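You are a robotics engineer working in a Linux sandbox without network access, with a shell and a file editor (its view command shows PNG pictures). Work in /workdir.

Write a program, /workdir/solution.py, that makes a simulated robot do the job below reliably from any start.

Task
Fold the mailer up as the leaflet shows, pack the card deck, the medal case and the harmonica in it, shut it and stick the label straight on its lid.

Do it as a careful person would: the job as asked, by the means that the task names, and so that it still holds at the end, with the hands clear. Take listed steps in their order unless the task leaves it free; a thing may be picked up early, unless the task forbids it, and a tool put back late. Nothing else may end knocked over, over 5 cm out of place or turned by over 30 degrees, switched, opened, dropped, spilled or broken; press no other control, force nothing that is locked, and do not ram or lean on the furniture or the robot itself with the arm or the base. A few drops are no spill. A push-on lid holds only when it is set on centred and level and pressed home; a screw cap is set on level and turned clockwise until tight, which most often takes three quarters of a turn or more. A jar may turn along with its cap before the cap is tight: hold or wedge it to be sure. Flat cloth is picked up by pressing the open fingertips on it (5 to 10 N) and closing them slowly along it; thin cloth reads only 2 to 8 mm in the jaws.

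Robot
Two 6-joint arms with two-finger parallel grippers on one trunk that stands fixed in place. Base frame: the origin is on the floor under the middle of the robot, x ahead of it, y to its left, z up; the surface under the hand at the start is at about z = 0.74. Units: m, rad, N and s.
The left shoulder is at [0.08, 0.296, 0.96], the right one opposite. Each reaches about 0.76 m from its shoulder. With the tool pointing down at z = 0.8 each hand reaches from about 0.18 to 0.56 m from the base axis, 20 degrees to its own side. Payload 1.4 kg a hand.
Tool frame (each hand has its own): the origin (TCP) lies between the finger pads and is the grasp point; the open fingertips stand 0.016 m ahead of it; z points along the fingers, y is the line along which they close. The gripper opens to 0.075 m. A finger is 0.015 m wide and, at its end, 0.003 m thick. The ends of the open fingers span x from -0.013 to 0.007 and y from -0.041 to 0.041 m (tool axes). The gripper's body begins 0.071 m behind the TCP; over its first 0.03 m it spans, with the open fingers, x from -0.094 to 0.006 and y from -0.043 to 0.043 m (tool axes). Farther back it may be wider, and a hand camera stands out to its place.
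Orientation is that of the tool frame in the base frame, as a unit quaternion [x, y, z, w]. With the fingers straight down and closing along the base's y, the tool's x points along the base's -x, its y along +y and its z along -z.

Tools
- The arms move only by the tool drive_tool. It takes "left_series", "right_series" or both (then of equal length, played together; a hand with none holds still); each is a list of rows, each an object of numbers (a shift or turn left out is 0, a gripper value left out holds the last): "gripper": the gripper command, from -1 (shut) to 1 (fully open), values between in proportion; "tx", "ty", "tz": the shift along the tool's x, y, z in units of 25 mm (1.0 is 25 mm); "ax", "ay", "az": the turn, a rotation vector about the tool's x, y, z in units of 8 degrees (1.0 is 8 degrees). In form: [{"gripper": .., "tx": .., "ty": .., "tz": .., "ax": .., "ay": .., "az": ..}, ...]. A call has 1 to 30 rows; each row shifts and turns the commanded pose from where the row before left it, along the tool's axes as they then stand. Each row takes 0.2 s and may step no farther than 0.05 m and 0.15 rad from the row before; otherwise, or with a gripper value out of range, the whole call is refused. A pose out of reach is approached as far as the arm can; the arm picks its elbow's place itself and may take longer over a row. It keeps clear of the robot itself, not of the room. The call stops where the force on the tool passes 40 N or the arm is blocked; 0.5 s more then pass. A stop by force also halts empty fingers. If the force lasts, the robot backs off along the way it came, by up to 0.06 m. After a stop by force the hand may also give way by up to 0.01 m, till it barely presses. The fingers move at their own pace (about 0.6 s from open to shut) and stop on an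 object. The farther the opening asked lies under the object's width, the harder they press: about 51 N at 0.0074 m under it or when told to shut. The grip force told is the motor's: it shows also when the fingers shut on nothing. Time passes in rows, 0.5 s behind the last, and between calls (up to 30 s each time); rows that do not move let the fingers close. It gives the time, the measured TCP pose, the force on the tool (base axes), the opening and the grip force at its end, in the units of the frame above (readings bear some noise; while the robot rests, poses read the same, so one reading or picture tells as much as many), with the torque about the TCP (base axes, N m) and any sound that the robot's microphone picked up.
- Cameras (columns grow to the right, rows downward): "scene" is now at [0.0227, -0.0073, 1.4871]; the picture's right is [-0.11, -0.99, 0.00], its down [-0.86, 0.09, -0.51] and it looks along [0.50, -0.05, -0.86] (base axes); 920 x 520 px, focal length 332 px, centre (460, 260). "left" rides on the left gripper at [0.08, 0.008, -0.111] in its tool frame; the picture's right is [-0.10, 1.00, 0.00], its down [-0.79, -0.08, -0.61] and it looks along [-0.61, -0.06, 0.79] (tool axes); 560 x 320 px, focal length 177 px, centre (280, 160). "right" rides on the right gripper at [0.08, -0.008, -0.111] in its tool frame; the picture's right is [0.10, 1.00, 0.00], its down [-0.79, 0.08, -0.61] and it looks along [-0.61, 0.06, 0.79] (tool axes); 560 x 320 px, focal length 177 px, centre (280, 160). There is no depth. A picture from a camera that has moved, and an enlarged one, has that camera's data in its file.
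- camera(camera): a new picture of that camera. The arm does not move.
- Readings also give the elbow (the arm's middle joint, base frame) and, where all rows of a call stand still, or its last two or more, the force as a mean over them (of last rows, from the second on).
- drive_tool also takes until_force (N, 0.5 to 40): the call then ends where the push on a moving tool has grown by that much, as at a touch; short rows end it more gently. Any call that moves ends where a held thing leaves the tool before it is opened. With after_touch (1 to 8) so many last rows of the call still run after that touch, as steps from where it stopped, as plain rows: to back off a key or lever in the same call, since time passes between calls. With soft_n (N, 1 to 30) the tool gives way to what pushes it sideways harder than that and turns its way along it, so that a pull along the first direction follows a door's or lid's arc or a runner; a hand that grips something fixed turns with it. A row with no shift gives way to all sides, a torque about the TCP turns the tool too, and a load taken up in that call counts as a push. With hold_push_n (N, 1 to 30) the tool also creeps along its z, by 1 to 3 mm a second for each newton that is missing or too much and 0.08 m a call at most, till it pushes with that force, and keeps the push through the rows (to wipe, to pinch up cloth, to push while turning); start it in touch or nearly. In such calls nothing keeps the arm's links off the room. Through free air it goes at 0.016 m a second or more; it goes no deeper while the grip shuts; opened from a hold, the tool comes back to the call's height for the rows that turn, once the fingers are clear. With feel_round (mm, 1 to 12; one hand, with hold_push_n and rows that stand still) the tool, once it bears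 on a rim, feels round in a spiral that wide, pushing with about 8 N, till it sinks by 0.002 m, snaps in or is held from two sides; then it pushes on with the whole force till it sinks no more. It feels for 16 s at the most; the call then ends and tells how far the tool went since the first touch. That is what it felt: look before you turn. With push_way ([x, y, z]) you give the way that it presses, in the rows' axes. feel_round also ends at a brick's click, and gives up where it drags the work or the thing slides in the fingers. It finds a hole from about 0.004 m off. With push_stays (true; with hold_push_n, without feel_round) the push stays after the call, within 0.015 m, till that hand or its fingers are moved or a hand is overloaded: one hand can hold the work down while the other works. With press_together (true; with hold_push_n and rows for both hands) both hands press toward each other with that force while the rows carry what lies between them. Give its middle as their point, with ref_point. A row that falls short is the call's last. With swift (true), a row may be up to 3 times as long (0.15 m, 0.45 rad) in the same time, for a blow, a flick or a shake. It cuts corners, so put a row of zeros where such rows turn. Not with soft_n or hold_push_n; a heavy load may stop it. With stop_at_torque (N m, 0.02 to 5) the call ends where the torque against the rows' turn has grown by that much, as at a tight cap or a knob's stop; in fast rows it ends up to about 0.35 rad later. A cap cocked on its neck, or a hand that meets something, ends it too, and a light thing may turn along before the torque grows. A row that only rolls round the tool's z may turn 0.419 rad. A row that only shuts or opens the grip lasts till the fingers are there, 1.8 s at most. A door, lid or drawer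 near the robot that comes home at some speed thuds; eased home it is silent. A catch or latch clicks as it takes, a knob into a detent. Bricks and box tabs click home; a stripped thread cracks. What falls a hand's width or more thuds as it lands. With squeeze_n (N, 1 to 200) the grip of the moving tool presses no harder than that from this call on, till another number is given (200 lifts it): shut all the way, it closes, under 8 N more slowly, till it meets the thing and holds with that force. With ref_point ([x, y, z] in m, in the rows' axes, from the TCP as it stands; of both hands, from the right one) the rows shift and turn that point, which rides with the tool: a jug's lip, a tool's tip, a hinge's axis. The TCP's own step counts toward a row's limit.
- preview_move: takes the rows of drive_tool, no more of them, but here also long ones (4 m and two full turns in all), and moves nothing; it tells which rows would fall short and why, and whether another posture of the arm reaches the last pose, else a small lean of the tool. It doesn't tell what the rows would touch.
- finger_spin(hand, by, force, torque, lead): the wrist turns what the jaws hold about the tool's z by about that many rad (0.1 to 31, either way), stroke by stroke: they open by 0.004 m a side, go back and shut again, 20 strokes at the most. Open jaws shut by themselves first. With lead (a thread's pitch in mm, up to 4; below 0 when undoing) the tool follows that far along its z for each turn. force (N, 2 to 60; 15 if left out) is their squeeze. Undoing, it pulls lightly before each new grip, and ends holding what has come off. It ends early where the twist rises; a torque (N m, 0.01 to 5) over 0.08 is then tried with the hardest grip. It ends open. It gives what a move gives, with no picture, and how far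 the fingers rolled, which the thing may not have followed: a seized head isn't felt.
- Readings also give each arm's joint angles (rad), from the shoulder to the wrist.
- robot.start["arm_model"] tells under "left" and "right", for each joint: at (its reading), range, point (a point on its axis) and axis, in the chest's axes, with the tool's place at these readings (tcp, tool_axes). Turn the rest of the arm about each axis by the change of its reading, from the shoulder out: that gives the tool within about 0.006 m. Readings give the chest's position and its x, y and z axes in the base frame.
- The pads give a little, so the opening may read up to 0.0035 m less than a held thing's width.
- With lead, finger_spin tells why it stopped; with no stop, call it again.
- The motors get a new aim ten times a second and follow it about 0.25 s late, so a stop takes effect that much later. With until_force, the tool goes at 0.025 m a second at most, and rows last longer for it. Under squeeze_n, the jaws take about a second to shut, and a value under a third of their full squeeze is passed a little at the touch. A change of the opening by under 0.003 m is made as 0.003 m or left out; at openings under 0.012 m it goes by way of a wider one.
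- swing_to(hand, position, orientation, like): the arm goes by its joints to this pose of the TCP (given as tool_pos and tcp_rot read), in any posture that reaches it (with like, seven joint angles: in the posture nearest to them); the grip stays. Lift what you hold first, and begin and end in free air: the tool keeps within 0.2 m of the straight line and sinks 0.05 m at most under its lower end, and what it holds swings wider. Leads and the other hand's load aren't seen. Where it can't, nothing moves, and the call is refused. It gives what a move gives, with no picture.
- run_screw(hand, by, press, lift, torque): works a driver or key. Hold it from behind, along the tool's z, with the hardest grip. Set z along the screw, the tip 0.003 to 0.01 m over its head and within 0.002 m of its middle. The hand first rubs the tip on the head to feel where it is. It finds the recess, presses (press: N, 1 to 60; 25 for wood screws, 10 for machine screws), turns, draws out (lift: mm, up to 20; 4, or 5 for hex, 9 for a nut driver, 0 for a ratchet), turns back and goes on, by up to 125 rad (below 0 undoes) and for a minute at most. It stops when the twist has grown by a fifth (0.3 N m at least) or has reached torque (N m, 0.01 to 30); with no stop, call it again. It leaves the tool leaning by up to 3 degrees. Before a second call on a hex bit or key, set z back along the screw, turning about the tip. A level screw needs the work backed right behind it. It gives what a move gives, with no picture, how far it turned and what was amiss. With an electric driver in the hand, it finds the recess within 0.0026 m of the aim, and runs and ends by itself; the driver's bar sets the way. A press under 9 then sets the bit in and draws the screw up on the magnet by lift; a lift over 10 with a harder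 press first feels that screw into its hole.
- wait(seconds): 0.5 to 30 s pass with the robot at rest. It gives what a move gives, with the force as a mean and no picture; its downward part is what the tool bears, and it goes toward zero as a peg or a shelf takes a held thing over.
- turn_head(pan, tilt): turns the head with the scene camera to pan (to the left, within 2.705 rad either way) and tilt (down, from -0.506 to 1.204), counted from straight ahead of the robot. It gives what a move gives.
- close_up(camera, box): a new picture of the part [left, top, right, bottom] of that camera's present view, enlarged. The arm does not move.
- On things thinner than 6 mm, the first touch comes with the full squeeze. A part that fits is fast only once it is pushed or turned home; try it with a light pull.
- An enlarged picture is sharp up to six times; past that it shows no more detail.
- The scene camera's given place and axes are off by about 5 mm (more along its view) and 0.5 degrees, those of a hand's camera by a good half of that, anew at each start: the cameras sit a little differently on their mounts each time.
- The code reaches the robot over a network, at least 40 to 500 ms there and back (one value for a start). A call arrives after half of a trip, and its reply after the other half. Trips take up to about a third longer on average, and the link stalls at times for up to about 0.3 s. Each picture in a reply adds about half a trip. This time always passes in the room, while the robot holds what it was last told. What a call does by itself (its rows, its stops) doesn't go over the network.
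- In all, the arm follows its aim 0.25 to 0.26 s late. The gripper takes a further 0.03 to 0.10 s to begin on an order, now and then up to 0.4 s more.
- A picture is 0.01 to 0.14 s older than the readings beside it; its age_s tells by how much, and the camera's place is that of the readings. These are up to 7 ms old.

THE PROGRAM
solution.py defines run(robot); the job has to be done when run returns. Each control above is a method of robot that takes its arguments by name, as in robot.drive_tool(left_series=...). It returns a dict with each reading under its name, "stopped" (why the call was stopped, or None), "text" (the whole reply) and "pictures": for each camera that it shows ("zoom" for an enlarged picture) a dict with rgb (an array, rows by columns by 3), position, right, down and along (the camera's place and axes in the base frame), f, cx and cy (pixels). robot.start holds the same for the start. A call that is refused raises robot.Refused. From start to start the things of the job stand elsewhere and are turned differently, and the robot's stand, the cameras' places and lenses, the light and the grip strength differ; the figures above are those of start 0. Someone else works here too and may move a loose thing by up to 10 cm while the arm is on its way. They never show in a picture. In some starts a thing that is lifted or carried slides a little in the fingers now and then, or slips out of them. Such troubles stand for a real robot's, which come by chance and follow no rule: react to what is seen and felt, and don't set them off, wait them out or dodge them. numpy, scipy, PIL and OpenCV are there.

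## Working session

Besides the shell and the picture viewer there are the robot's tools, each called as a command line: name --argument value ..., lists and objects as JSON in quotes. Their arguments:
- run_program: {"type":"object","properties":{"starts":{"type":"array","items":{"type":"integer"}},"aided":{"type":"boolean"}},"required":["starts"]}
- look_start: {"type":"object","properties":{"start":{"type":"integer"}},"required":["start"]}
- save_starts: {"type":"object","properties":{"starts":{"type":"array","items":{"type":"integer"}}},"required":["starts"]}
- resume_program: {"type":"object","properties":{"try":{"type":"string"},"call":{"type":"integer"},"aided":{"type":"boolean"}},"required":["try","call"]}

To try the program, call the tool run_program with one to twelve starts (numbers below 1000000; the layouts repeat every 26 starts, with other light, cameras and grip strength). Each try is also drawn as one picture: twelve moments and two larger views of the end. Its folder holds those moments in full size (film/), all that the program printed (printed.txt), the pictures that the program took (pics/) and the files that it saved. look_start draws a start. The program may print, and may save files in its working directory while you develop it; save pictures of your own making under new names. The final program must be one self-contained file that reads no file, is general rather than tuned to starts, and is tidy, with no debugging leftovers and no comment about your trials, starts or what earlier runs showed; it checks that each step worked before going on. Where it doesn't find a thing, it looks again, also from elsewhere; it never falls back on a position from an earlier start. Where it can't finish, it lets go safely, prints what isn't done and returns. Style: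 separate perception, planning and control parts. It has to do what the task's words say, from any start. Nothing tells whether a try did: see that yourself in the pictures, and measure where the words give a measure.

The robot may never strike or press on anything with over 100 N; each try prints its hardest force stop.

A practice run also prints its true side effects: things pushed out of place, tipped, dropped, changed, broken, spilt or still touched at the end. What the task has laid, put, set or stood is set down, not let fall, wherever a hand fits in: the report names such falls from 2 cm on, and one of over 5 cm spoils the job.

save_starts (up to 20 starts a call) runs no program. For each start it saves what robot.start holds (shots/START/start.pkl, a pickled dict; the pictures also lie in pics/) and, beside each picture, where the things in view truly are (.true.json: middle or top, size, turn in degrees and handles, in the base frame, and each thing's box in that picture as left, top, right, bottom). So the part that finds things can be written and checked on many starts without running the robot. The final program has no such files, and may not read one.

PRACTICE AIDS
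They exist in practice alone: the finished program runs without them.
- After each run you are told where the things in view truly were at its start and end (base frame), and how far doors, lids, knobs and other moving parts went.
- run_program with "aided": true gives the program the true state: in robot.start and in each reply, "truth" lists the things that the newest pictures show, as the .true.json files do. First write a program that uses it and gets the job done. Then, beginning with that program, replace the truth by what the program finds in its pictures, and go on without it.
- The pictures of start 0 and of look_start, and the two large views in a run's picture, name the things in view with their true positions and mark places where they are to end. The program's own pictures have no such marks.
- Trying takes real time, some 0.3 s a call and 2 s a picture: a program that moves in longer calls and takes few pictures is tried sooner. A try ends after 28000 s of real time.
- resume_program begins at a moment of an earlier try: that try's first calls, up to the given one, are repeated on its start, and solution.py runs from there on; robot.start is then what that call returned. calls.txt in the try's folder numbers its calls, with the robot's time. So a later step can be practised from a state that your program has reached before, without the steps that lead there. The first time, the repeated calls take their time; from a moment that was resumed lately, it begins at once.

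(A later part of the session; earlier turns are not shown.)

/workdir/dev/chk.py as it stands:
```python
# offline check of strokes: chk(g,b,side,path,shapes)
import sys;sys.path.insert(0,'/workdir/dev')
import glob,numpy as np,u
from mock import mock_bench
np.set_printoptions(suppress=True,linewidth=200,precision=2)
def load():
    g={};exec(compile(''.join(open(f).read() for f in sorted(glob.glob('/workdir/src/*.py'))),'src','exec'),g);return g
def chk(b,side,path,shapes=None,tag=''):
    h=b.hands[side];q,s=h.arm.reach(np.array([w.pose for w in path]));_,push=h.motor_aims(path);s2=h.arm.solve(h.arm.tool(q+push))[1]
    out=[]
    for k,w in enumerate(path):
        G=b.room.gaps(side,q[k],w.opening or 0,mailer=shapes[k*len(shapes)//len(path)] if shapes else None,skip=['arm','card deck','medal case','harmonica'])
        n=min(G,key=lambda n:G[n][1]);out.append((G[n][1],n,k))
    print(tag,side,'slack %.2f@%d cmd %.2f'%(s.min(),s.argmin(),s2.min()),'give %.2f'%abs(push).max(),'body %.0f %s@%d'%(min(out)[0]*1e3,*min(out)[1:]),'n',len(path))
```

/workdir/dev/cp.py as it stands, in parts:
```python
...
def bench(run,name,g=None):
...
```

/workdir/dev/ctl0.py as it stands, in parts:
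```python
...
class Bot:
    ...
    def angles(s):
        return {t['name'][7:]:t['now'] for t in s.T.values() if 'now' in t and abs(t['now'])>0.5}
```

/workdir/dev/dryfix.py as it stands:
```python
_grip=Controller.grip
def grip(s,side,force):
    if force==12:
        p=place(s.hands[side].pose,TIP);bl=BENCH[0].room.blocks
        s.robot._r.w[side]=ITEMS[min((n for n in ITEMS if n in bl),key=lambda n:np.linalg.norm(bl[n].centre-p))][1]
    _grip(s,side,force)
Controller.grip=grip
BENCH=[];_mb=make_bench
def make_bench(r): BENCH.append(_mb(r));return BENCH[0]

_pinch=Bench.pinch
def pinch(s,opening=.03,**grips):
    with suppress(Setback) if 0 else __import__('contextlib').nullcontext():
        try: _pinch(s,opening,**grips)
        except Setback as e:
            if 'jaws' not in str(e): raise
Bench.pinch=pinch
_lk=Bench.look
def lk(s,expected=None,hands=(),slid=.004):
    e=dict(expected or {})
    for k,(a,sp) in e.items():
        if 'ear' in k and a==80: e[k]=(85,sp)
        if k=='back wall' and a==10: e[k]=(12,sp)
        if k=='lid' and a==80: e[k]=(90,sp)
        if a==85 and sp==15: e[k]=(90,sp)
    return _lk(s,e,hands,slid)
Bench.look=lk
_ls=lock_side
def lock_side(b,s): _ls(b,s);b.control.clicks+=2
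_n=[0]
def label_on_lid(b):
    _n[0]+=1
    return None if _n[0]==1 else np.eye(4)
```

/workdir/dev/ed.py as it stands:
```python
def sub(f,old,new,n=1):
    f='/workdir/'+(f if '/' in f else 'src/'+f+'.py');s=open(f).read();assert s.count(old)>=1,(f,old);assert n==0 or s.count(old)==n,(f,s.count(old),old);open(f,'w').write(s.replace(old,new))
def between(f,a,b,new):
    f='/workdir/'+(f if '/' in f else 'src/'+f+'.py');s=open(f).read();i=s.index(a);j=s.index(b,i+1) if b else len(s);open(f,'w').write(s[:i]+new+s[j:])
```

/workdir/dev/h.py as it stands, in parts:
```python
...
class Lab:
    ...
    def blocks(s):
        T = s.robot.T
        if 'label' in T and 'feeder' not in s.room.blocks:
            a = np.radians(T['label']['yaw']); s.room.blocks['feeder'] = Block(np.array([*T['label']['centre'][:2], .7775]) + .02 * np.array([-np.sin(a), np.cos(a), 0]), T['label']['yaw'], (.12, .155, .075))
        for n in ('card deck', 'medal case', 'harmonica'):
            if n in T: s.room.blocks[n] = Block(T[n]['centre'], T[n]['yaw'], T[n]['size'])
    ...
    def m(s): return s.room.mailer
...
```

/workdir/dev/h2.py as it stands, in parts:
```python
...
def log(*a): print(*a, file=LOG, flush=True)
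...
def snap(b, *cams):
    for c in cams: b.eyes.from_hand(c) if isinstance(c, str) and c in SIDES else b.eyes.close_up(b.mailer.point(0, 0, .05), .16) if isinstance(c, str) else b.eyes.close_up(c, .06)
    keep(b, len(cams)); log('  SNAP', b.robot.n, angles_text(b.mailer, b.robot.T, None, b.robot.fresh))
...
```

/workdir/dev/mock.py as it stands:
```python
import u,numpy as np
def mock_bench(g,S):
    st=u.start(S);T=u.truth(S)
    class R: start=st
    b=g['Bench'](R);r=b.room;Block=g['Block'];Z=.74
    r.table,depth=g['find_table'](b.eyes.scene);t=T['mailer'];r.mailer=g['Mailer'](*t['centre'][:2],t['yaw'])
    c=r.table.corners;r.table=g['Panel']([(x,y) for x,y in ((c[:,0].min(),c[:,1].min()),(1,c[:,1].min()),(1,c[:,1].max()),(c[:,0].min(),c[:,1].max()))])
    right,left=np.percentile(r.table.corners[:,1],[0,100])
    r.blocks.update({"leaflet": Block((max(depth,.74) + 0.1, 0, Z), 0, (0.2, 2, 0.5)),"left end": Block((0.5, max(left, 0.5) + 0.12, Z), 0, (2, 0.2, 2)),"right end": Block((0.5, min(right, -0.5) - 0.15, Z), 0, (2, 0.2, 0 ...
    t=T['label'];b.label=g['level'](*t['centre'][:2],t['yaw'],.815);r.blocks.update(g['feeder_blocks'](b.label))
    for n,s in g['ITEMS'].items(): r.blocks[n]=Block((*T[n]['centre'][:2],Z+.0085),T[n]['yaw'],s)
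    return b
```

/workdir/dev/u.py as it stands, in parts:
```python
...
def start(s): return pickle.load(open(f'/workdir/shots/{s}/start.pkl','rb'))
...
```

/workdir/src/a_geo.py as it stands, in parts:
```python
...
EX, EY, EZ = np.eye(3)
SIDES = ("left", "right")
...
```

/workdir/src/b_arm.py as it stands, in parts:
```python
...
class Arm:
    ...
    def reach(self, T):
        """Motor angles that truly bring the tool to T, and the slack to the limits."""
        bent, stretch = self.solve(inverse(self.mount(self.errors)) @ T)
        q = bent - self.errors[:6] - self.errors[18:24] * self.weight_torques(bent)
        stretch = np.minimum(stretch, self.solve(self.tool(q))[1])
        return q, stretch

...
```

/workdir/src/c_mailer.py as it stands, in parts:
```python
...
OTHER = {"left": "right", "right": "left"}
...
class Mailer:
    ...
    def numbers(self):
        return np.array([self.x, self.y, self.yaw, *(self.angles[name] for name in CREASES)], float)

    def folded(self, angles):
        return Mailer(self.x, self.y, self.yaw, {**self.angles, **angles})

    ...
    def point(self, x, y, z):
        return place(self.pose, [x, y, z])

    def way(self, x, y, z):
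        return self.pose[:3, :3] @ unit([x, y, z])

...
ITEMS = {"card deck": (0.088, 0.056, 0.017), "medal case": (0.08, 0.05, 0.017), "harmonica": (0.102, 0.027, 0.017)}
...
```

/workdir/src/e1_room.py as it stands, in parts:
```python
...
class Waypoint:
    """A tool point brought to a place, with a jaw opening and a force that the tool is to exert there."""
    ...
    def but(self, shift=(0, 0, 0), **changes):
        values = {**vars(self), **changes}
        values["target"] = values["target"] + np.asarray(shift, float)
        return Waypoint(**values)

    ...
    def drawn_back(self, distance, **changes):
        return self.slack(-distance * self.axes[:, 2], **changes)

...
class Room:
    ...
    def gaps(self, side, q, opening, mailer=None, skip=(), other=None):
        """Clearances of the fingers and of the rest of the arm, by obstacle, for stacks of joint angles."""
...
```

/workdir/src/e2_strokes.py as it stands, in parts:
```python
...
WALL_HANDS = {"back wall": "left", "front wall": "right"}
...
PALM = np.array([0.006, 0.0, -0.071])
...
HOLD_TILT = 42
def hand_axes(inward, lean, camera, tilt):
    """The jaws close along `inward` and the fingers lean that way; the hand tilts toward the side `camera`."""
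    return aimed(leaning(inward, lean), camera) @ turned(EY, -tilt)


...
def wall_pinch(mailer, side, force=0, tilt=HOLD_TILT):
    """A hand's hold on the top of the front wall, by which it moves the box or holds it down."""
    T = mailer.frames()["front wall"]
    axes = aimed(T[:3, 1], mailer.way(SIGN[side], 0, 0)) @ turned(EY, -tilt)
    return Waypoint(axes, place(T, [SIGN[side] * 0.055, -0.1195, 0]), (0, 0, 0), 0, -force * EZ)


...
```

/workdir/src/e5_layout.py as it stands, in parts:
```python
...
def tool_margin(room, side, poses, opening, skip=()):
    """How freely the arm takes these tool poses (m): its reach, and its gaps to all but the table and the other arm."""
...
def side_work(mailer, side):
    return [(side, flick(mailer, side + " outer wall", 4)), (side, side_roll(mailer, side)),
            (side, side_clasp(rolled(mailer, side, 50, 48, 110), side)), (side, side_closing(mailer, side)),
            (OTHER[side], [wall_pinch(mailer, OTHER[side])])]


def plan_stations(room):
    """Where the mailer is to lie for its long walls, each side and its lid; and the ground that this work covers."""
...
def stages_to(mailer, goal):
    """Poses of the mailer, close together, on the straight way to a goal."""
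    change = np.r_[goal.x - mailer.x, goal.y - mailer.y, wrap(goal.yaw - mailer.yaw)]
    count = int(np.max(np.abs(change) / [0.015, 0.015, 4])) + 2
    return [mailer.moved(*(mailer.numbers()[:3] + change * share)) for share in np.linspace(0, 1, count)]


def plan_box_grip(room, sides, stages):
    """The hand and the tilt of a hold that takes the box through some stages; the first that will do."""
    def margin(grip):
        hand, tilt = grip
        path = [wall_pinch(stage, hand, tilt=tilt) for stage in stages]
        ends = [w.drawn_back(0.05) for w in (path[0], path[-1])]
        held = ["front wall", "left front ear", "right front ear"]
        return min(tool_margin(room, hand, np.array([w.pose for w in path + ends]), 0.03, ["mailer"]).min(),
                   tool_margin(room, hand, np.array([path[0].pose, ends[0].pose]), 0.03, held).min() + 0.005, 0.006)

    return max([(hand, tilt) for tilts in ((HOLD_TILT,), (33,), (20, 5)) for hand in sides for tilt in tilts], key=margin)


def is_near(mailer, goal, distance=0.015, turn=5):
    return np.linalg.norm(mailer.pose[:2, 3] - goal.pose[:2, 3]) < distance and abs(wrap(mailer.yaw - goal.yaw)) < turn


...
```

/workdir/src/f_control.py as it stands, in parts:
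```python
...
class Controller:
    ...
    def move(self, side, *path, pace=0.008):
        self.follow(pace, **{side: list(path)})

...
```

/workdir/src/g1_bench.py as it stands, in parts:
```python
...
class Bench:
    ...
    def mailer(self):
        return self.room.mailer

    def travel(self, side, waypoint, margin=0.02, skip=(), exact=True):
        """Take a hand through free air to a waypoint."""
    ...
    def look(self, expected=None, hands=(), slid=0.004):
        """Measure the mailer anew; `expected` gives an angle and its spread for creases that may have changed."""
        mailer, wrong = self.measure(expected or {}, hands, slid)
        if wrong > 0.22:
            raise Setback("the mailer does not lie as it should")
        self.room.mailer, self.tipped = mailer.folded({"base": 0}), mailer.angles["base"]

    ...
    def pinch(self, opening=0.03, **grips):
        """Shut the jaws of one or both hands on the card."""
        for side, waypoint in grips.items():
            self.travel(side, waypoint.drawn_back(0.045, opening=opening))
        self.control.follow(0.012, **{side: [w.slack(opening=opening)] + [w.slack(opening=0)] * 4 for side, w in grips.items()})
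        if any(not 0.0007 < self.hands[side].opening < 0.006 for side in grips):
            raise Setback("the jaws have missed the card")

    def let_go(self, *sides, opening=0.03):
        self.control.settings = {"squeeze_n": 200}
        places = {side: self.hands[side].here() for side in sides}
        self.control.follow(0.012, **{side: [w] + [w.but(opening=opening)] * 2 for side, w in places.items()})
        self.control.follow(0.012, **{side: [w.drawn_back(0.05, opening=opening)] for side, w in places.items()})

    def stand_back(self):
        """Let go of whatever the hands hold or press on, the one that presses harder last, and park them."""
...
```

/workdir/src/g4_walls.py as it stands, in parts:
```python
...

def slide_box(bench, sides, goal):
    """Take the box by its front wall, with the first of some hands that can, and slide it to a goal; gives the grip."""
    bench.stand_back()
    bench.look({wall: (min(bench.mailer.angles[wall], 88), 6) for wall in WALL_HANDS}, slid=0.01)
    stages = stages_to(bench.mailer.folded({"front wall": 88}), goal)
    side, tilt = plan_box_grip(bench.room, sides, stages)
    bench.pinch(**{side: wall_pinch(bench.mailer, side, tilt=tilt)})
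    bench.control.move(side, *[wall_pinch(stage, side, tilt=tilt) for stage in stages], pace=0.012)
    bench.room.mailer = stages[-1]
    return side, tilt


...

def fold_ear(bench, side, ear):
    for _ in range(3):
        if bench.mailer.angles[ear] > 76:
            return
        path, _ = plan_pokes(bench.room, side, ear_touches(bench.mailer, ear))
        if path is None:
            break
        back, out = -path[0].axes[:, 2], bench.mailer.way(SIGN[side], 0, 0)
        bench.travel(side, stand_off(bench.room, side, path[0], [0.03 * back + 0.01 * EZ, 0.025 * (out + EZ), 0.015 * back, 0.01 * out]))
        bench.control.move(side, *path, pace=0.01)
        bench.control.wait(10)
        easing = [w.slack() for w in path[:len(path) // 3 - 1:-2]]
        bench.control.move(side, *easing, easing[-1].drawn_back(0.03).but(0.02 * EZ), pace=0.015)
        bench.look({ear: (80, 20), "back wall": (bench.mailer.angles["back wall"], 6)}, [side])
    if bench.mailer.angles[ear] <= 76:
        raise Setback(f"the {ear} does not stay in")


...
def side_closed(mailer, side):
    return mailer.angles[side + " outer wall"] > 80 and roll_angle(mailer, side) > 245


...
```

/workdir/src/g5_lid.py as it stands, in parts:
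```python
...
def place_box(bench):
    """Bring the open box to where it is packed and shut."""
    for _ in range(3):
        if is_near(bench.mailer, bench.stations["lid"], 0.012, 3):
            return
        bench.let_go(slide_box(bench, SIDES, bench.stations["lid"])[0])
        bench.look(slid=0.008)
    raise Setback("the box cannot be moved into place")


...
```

resume_program --try "083_start7" --call 313 --aided true

```text
start 7: the program ran to its end; ended at 915 s after 50 calls; force stops 2, the hardest at 52 N; side effects: none; picture: runs/084_start7/film.png
truly, at the start (base frame, m): mailer middle [0.374, -0.013, 0.741], turned 56.0 degrees; card deck middle [0.389, 0.436, 0.748], turned 118.0 degrees; mailer inside top [0.371, -0.011, 0.743], turned 56.0 degrees; medal case middle [0.513, 0.29, 0.748], turned -82.0 degrees; harmonica middle [0.362, -0.405, 0.748], turned -129.0 degrees; label middle [0.452, -0.471, 0.815], turned -80.0 degrees; mailer left outer wall middle [0.298, -0.124, 0.741], turned to -0.0 degrees (shut 90.0, open 0.0); mailer left wall top middle [0.275, -0.157, 0.741], turned to 0.0 degrees (shut 90.0, open 0.0); mailer left inner wall middle [0.253, -0.189, 0.741], turned to 0.0 degrees (shut 90.0, open 0.0); mailer left front ear middle [0.383, -0.166, 0.741], turned to -0.0 degrees (shut 90.0, open 0.0); mailer left back ear middle [0.228, -0.06, 0.741], turned to 0.0 degrees (shut 90.0, open 0.0); mailer front wall middle [0.453, -0.067, 0.741], turned to 0.0 degrees (shut 90.0, open 0.0); mailer back wall middle [0.295, 0.041, 0.741], turned to -0.0 degrees (shut 90.0, open 0.0); mailer left lid wing middle [0.153, 0.0, 0.741], turned to 0.0 degrees (shut 90.0, open 0.0); mailer right lid wing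 middle [0.283, 0.189, 0.741], turned to 0.0 degrees (shut 90.0, open 0.0); mailer lid middle [0.218, 0.094, 0.741], turned to -0.0 degrees (shut 90.0, open 0.0)
truly, at the end (base frame, m): mailer middle [0.443, -0.018, 0.741], turned -92.0 degrees; card deck middle [0.389, 0.436, 0.748], turned 118.0 degrees; mailer inside top [0.447, -0.018, 0.743], turned -92.0 degrees; medal case middle [0.521, 0.366, 0.748], turned 7.0 degrees; harmonica middle [0.362, -0.405, 0.748], turned -129.0 degrees; mailer right front ear middle [0.385, -0.126, 0.782], turned to 53.7 degrees (shut 90.0, open 0.0); mailer right back ear middle [0.483, -0.126, 0.782], turned to 65.7 degrees (shut 90.0, open 0.0); mailer right lid wing middle [0.53, -0.136, 0.868], turned to 0.0 degrees (shut 90.0, open 0.0); mailer lid middle [0.535, -0.022, 0.868], turned to -0.3 degrees (shut 90.0, open 0.0); mailer front wall middle [0.37, -0.015, 0.775], turned to 66.4 degrees (shut 90.0, open 0.0); mailer back wall middle [0.511, -0.021, 0.777], turned to 75.7 degrees (shut 90.0, open 0.0); mailer right outer wall middle [0.437, -0.153, 0.743], turned to 2.3 degrees (shut 90.0, open 0.0); mailer right wall top middle [0.436, -0.193, 0.744], turned to -0.3 degrees (shut 90.0, open 0.0); mailer tuck flap middle [0.557, -0.023, 0.955], turned to 0.4 degrees (shut 90.0, open 0.0); mailer right inner wall middle [0.434, -0.232, 0.746], turned to -0.0 degrees (shut 90.0, open 0.0); mailer left lid wing middle [0.539, 0.092, 0.868], turned to 1.2 degrees (shut 90.0, open 0.0)
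truly, parts that move: mailer left outer wall turns from 90 (shut) to 0 (open) degrees: -0 at the start, -0 to 0.4 on the way, 0 at the end; mailer left wall top turns from 90 (shut) to 0 (open) degrees: 0 at the start, 0 to 0 on the way, 0 at the end; mailer left inner wall turns from 90 (shut) to 0 (open) degrees: 0 at the start, 0 to 0 on the way, -0 at the end; mailer left front ear turns from 90 (shut) to 0 (open) degrees: -0 at the start, -2 to 0.1 on the way, -0.6 at the end; mailer left back ear turns from 90 (shut) to 0 (open) degrees: 0 at the start, -13.9 to 0 on the way, -0.8 at the end; mailer front wall turns from 90 (shut) to 0 (open) degrees: 0 at the start, 0 to 135.4 on the way, 66.4 at the end; mailer back wall turns from 90 (shut) to 0 (open) degrees: -0 at the start, -0 to 142.7 on the way, 75.7 at the end; mailer left lid wing turns from 90 (shut) to 0 (open) degrees: 0 at the start, 0 to 4 on the way, 1.2 at the end
```

```bash
cd /workdir; head -12 runs/084_start7/log.txt | cut -c1-170; sed -n '311,316p' runs/083_start7/calls.txt
cat > exp/palm.py <<'E'
_lock=lock_side; DONE_PROBE=[]
def lock_side(b, side):
    _lock(b, side)
    if side!='right' or DONE_PROBE or not side_closed(b.mailer, side): return
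    DONE_PROBE.append(1); m=b.mailer; c=b.control; inward, camera = m.way(-1,0,0), m.way(0,-1,0)
    def T(tag): snap(b,'scene');log('   PROBE',tag,b.robot.T['mailer right wall top'].get('now'),'mailer right wall top' in b.robot.fresh)
    log('   PROBE start',b.robot.T['mailer right wall top'].get('now'))
    V=[(0,0.008,40),(0,0.018,40),(-10,0,40),(-10,0.01,40),(0,0.001,30)]
    k=int(abs(b.robot.start['left_tool_pos'][0])*1e4)%5
    for lean, extra, tilt in (V[k:]+V[:k])[:3]:
        L=np.radians(lean); opening=(0.0093+0.0667*abs(np.sin(L))+extra)/np.cos(L)
        u=0.0905+opening/2*np.cos(L)+0.0667*min(np.sin(L),0)
        palm=Waypoint(hand_axes(inward,lean,camera,tilt), m.point(u,-0.034,0.076), PALM, 0.036)
        b.travel(side,palm.but(0.09*EZ))
        c.move(side,palm.but(0.005*EZ),pace=0.012)
        p=palm.but(opening=opening)
        c.move(side,*[p.but(0.005*EZ)]*3,p,*[p.but(force=-f*EZ) for f in (8,16,24,24)])
        T('%s load'%((lean,extra,tilt),))
        c.move(side,*[palm.but(force=-24*EZ)]*3,palm,palm.but(0.01*EZ),palm.but(0.09*EZ),pace=0.012)
        T('rest')
E
dev/mk dbg+all; python3 dev/dry.py "[0,10]" "GAVE|FAILED|File|Error|DONE|THING"; dev/mk dbg+t2+palm
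```

```text
VAR 0 0.001 40 10.3 95.7
   317 run r at(96 -35 81) miss(-0 1 0) F(-0 1 -1) w36
   318 run r at(101 -46 62) miss(-5 12 14) F(2 -3 -18) w10
  SNAP 319 FW=88(70) BW=85(76) LID=4(-0) LBE=-4 RFE=88(54) RBE=81(66) ROW=89(2) RWT=85(-0) RIW=84(-0)
   T {'right wall top': -0.3, 'right outer wall': 2.2, 'right inner wall': -0.0} True
   320 run r at(97 -34 165) miss(-1 -0 1) F(0 -1 2) w36
  SNAP 321 FW=88(69) BW=85(76) LID=4(-0) LBE=-4 RFE=88(54) RBE=81(66) ROW=89(2) RWT=85(-0) RIW=84(-0)
   T {'right wall top': -0.3, 'right outer wall': 2.3, 'right inner wall': -0.0} True
VAR 0 0.008 40 17.3 99.2
   324 run r at(98 -36 81) miss(1 2 0) F(-0 1 -2) w36
   325 run r at(103 -46 62) miss(-4 12 14) F(2 -2 -18) w17
  SNAP 326 FW=88(69) BW=85(76) LID=4(-0) LBE=-4 RFE=88(47) RBE=81(66) ROW=89(2) RWT=85(-0) RIW=84(-0)
311 804.5 s camera
312 808.3 s drive_tool
313 810.0 s drive_tool
314 811.5 s drive_tool
315 813.4 s drive_tool
316 814.9 s drive_tool
DONE 11
0 rows 3410 t29 
GAVE UP 6 the box cannot be held in place
10 rows 1790 t17 GAVE UP 6 the box cannot be held in place
```

```bash
cd /workdir/dev; cat > q43.py <<'E'
from chk import *
g=load();globals().update({k:v for k,v in g.items() if not k.startswith('__')})
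for S in (0,8,10,21,25):
    b=mock_bench(g,S);room=b.room
    st,_=plan_stations(room)
    print(S,{k:tuple(np.round(v.numbers()[:3],3)) for k,v in st.items()}.items().__repr__().replace('np.float64',''))
    for n in ITEMS: room.blocks.pop(n)
    for side in SIDES:
        m=st[side].folded({'back wall':80,'front wall':83});room.mailer=m;h=OTHER[side]
        for tilt in (42,):
            w=wall_pinch(m,h,tilt=tilt)
            for p in (w,w.drawn_back(.05)):
                q,s=b.hands[h].arm.reach(p.pose)
                G=room.gaps(h,q,.03,skip=['arm','front wall','left front ear','right front ear'])
                print('   ',side,tilt,'slack %.2f'%s,{k:round(1e3*min(v)) for k,v in G.items() if min(v)<.02})
E
python3 q43.py
```

```text
0 dict_items([('walls', ((0.428), (0.077), (-41.0))), ('right', ((0.425), (0.12), (-100.0))), ('left', ((0.425), (0.0), (-90.0))), ('lid', ((0.425), (0.0), (-95.0)))])
    left 42 slack 0.80 {}
    left 42 slack 0.77 {}
    right 42 slack 0.40 {}
    right 42 slack 0.25 {}
8 dict_items([('walls', ((0.413), (0.047), (-41.0))), ('right', ((0.425), (0.06), (-100.0))), ('left', ((0.425), (0.0), (-90.0))), ('lid', ((0.425), (0.0), (-95.0)))])
    left 42 slack 0.80 {}
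    left 42 slack 0.77 {}
    right 42 slack 0.65 {}
    right 42 slack 0.51 {}
10 dict_items([('walls', ((0.413), (0.137), (-41.0))), ('right', ((0.425), (0.18), (-100.0))), ('left', ((0.425), (0.0), (-90.0))), ('lid', ((0.425), (0.0), (-95.0)))])
    left 42 slack 0.80 {}
    left 42 slack 0.77 {}
    right 42 slack 0.14 {}
    right 42 slack -0.01 {}
21 dict_items([('walls', ((0.413), (0.062), (-41.0))), ('right', ((0.41), (0.015), (-100.0))), ('left', ((0.425), (0.0), (-90.0))), ('lid', ((0.425), (0.0), (-95.0)))])
    left 42 slack 0.80 {}
    left 42 slack 0.78 {}
    right 42 slack 0.83 {}
    right 42 slack 0.71 {}
25 dict_items([('walls', ((0.413), (0.062), (-41.0))), ('right', ((0.425), (0.12), (-100.0))), ('left', ((0.425), (0.015), (-90.0))), ('lid', ((0.425), (0.0), (-95.0)))])
    left 42 slack 0.82 {'feeder': 19}
    left 42 slack 0.79 {}
    right 42 slack 0.40 {}
    right 42 slack 0.25 {}
```

```bash
cd /workdir; python3 - <<'E'
import sys;sys.path.insert(0,'dev')
from ed import *
sub('e5_layout','(OTHER[side], [wall_pinch(mailer, OTHER[side])])]','(OTHER[side], [wall_pinch(mailer, OTHER[side]).drawn_back(gap) for gap in (0, 0.05)])]')
between('e5_layout','def plan_box_grip','def is_near','''def box_grips(sides):
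    """Hands and tilts by which the box may be slid, the best first."""
    return [(side, tilt) for tilts in ((HOLD_TILT,), (33,), (20, 5)) for side in sides for tilt in tilts]


def plan_box_grip(room, grips, stages):
    """The first of some grips that will do to take the box through some stages."""
    def margin(grip):
        side, tilt = grip
        path = [wall_pinch(stage, side, tilt=tilt) for stage in stages]
        ends = [w.drawn_back(0.05) for w in (path[0], path[-1])]
        held = ["front wall", "left front ear", "right front ear"]
        return min(tool_margin(room, side, np.array([w.pose for w in path + ends]), 0.03, ["mailer"]).min(),
                   tool_margin(room, side, np.array([path[0].pose, ends[0].pose]), 0.03, held).min() + 0.005, 0.006)

    return max(grips, key=margin)


''')
between('g4_walls','def slide_box(','def fold_ear','''def slide_box(bench, grips, goal):
    """Take the box by its front wall, with one of some grips, and slide it to a goal; gives the grip."""
    bench.stand_back()
    bench.look({wall: (min(bench.mailer.angles[wall], 88), 6) for wall in WALL_HANDS}, slid=0.01)
    stages = stages_to(bench.mailer.folded({"front wall": 88}), goal)
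    side, tilt = plan_box_grip(bench.room, grips, stages)
    bench.pinch(**{side: wall_pinch(bench.mailer, side, tilt=tilt)})
    bench.control.move(side, *[wall_pinch(stage, side, tilt=tilt) for stage in stages], pace=0.012)
    bench.room.mailer = stages[-1]
    return side, tilt


def hold_box_at(bench, side, goal):
    """Bring the box to a goal and hold it down there by its front wall, with the arm well out of the other one's way."""
    grip = slide_box(bench, box_grips([side, OTHER[side]]), goal)
    if grip != (side, HOLD_TILT):
        bench.let_go(grip[0])
        slide_box(bench, [(side, HOLD_TILT)], goal)
    bench.control.move(side, bench.hands[side].goal.but(force=-15 * EZ), pace=0.012)
    bench.look({"front wall": (88, 6)}, slid=0.008)


''')
sub('g5_lid','slide_box(bench, SIDES, bench.stations["lid"])[0]','slide_box(bench, box_grips(SIDES), bench.stations["lid"])[0]')
E
cd dev; python3 q43.py | grep -v " left 42"; cd ..; dev/mk dbg+all; python3 dev/dry.py "[0,10,25]" "GAVE|FAILED|File|Error|DONE|NOWAY"; dev/mk dbg+t2+palm
```

```text
0 dict_items([('walls', ((0.428), (0.077), (-41.0))), ('right', ((0.425), (0.12), (-100.0))), ('left', ((0.425), (0.0), (-90.0))), ('lid', ((0.425), (0.0), (-95.0)))])
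    right 42 slack 0.40 {}
    right 42 slack 0.25 {}
8 dict_items([('walls', ((0.413), (0.047), (-41.0))), ('right', ((0.425), (0.06), (-100.0))), ('left', ((0.425), (0.0), (-90.0))), ('lid', ((0.425), (0.0), (-95.0)))])
    right 42 slack 0.65 {}
    right 42 slack 0.51 {}
10 dict_items([('walls', ((0.413), (0.137), (-41.0))), ('right', ((0.425), (0.18), (-100.0))), ('left', ((0.425), (0.0), (-90.0))), ('lid', ((0.425), (0.0), (-95.0)))])
    right 42 slack 0.14 {}
    right 42 slack -0.01 {}
21 dict_items([('walls', ((0.413), (0.062), (-41.0))), ('right', ((0.41), (0.015), (-100.0))), ('left', ((0.425), (0.0), (-90.0))), ('lid', ((0.425), (0.0), (-95.0)))])
    right 42 slack 0.83 {}
    right 42 slack 0.71 {}
25 dict_items([('walls', ((0.413), (0.062), (-41.0))), ('right', ((0.425), (0.12), (-100.0))), ('left', ((0.425), (0.015), (-90.0))), ('lid', ((0.425), (0.0), (-95.0)))])
    right 42 slack 0.40 {}
    right 42 slack 0.25 {}
DONE 11
0 rows 3410 t28 
DONE 11
10 rows 3617 t33 
DONE 11
25 rows 3276 t28 
```

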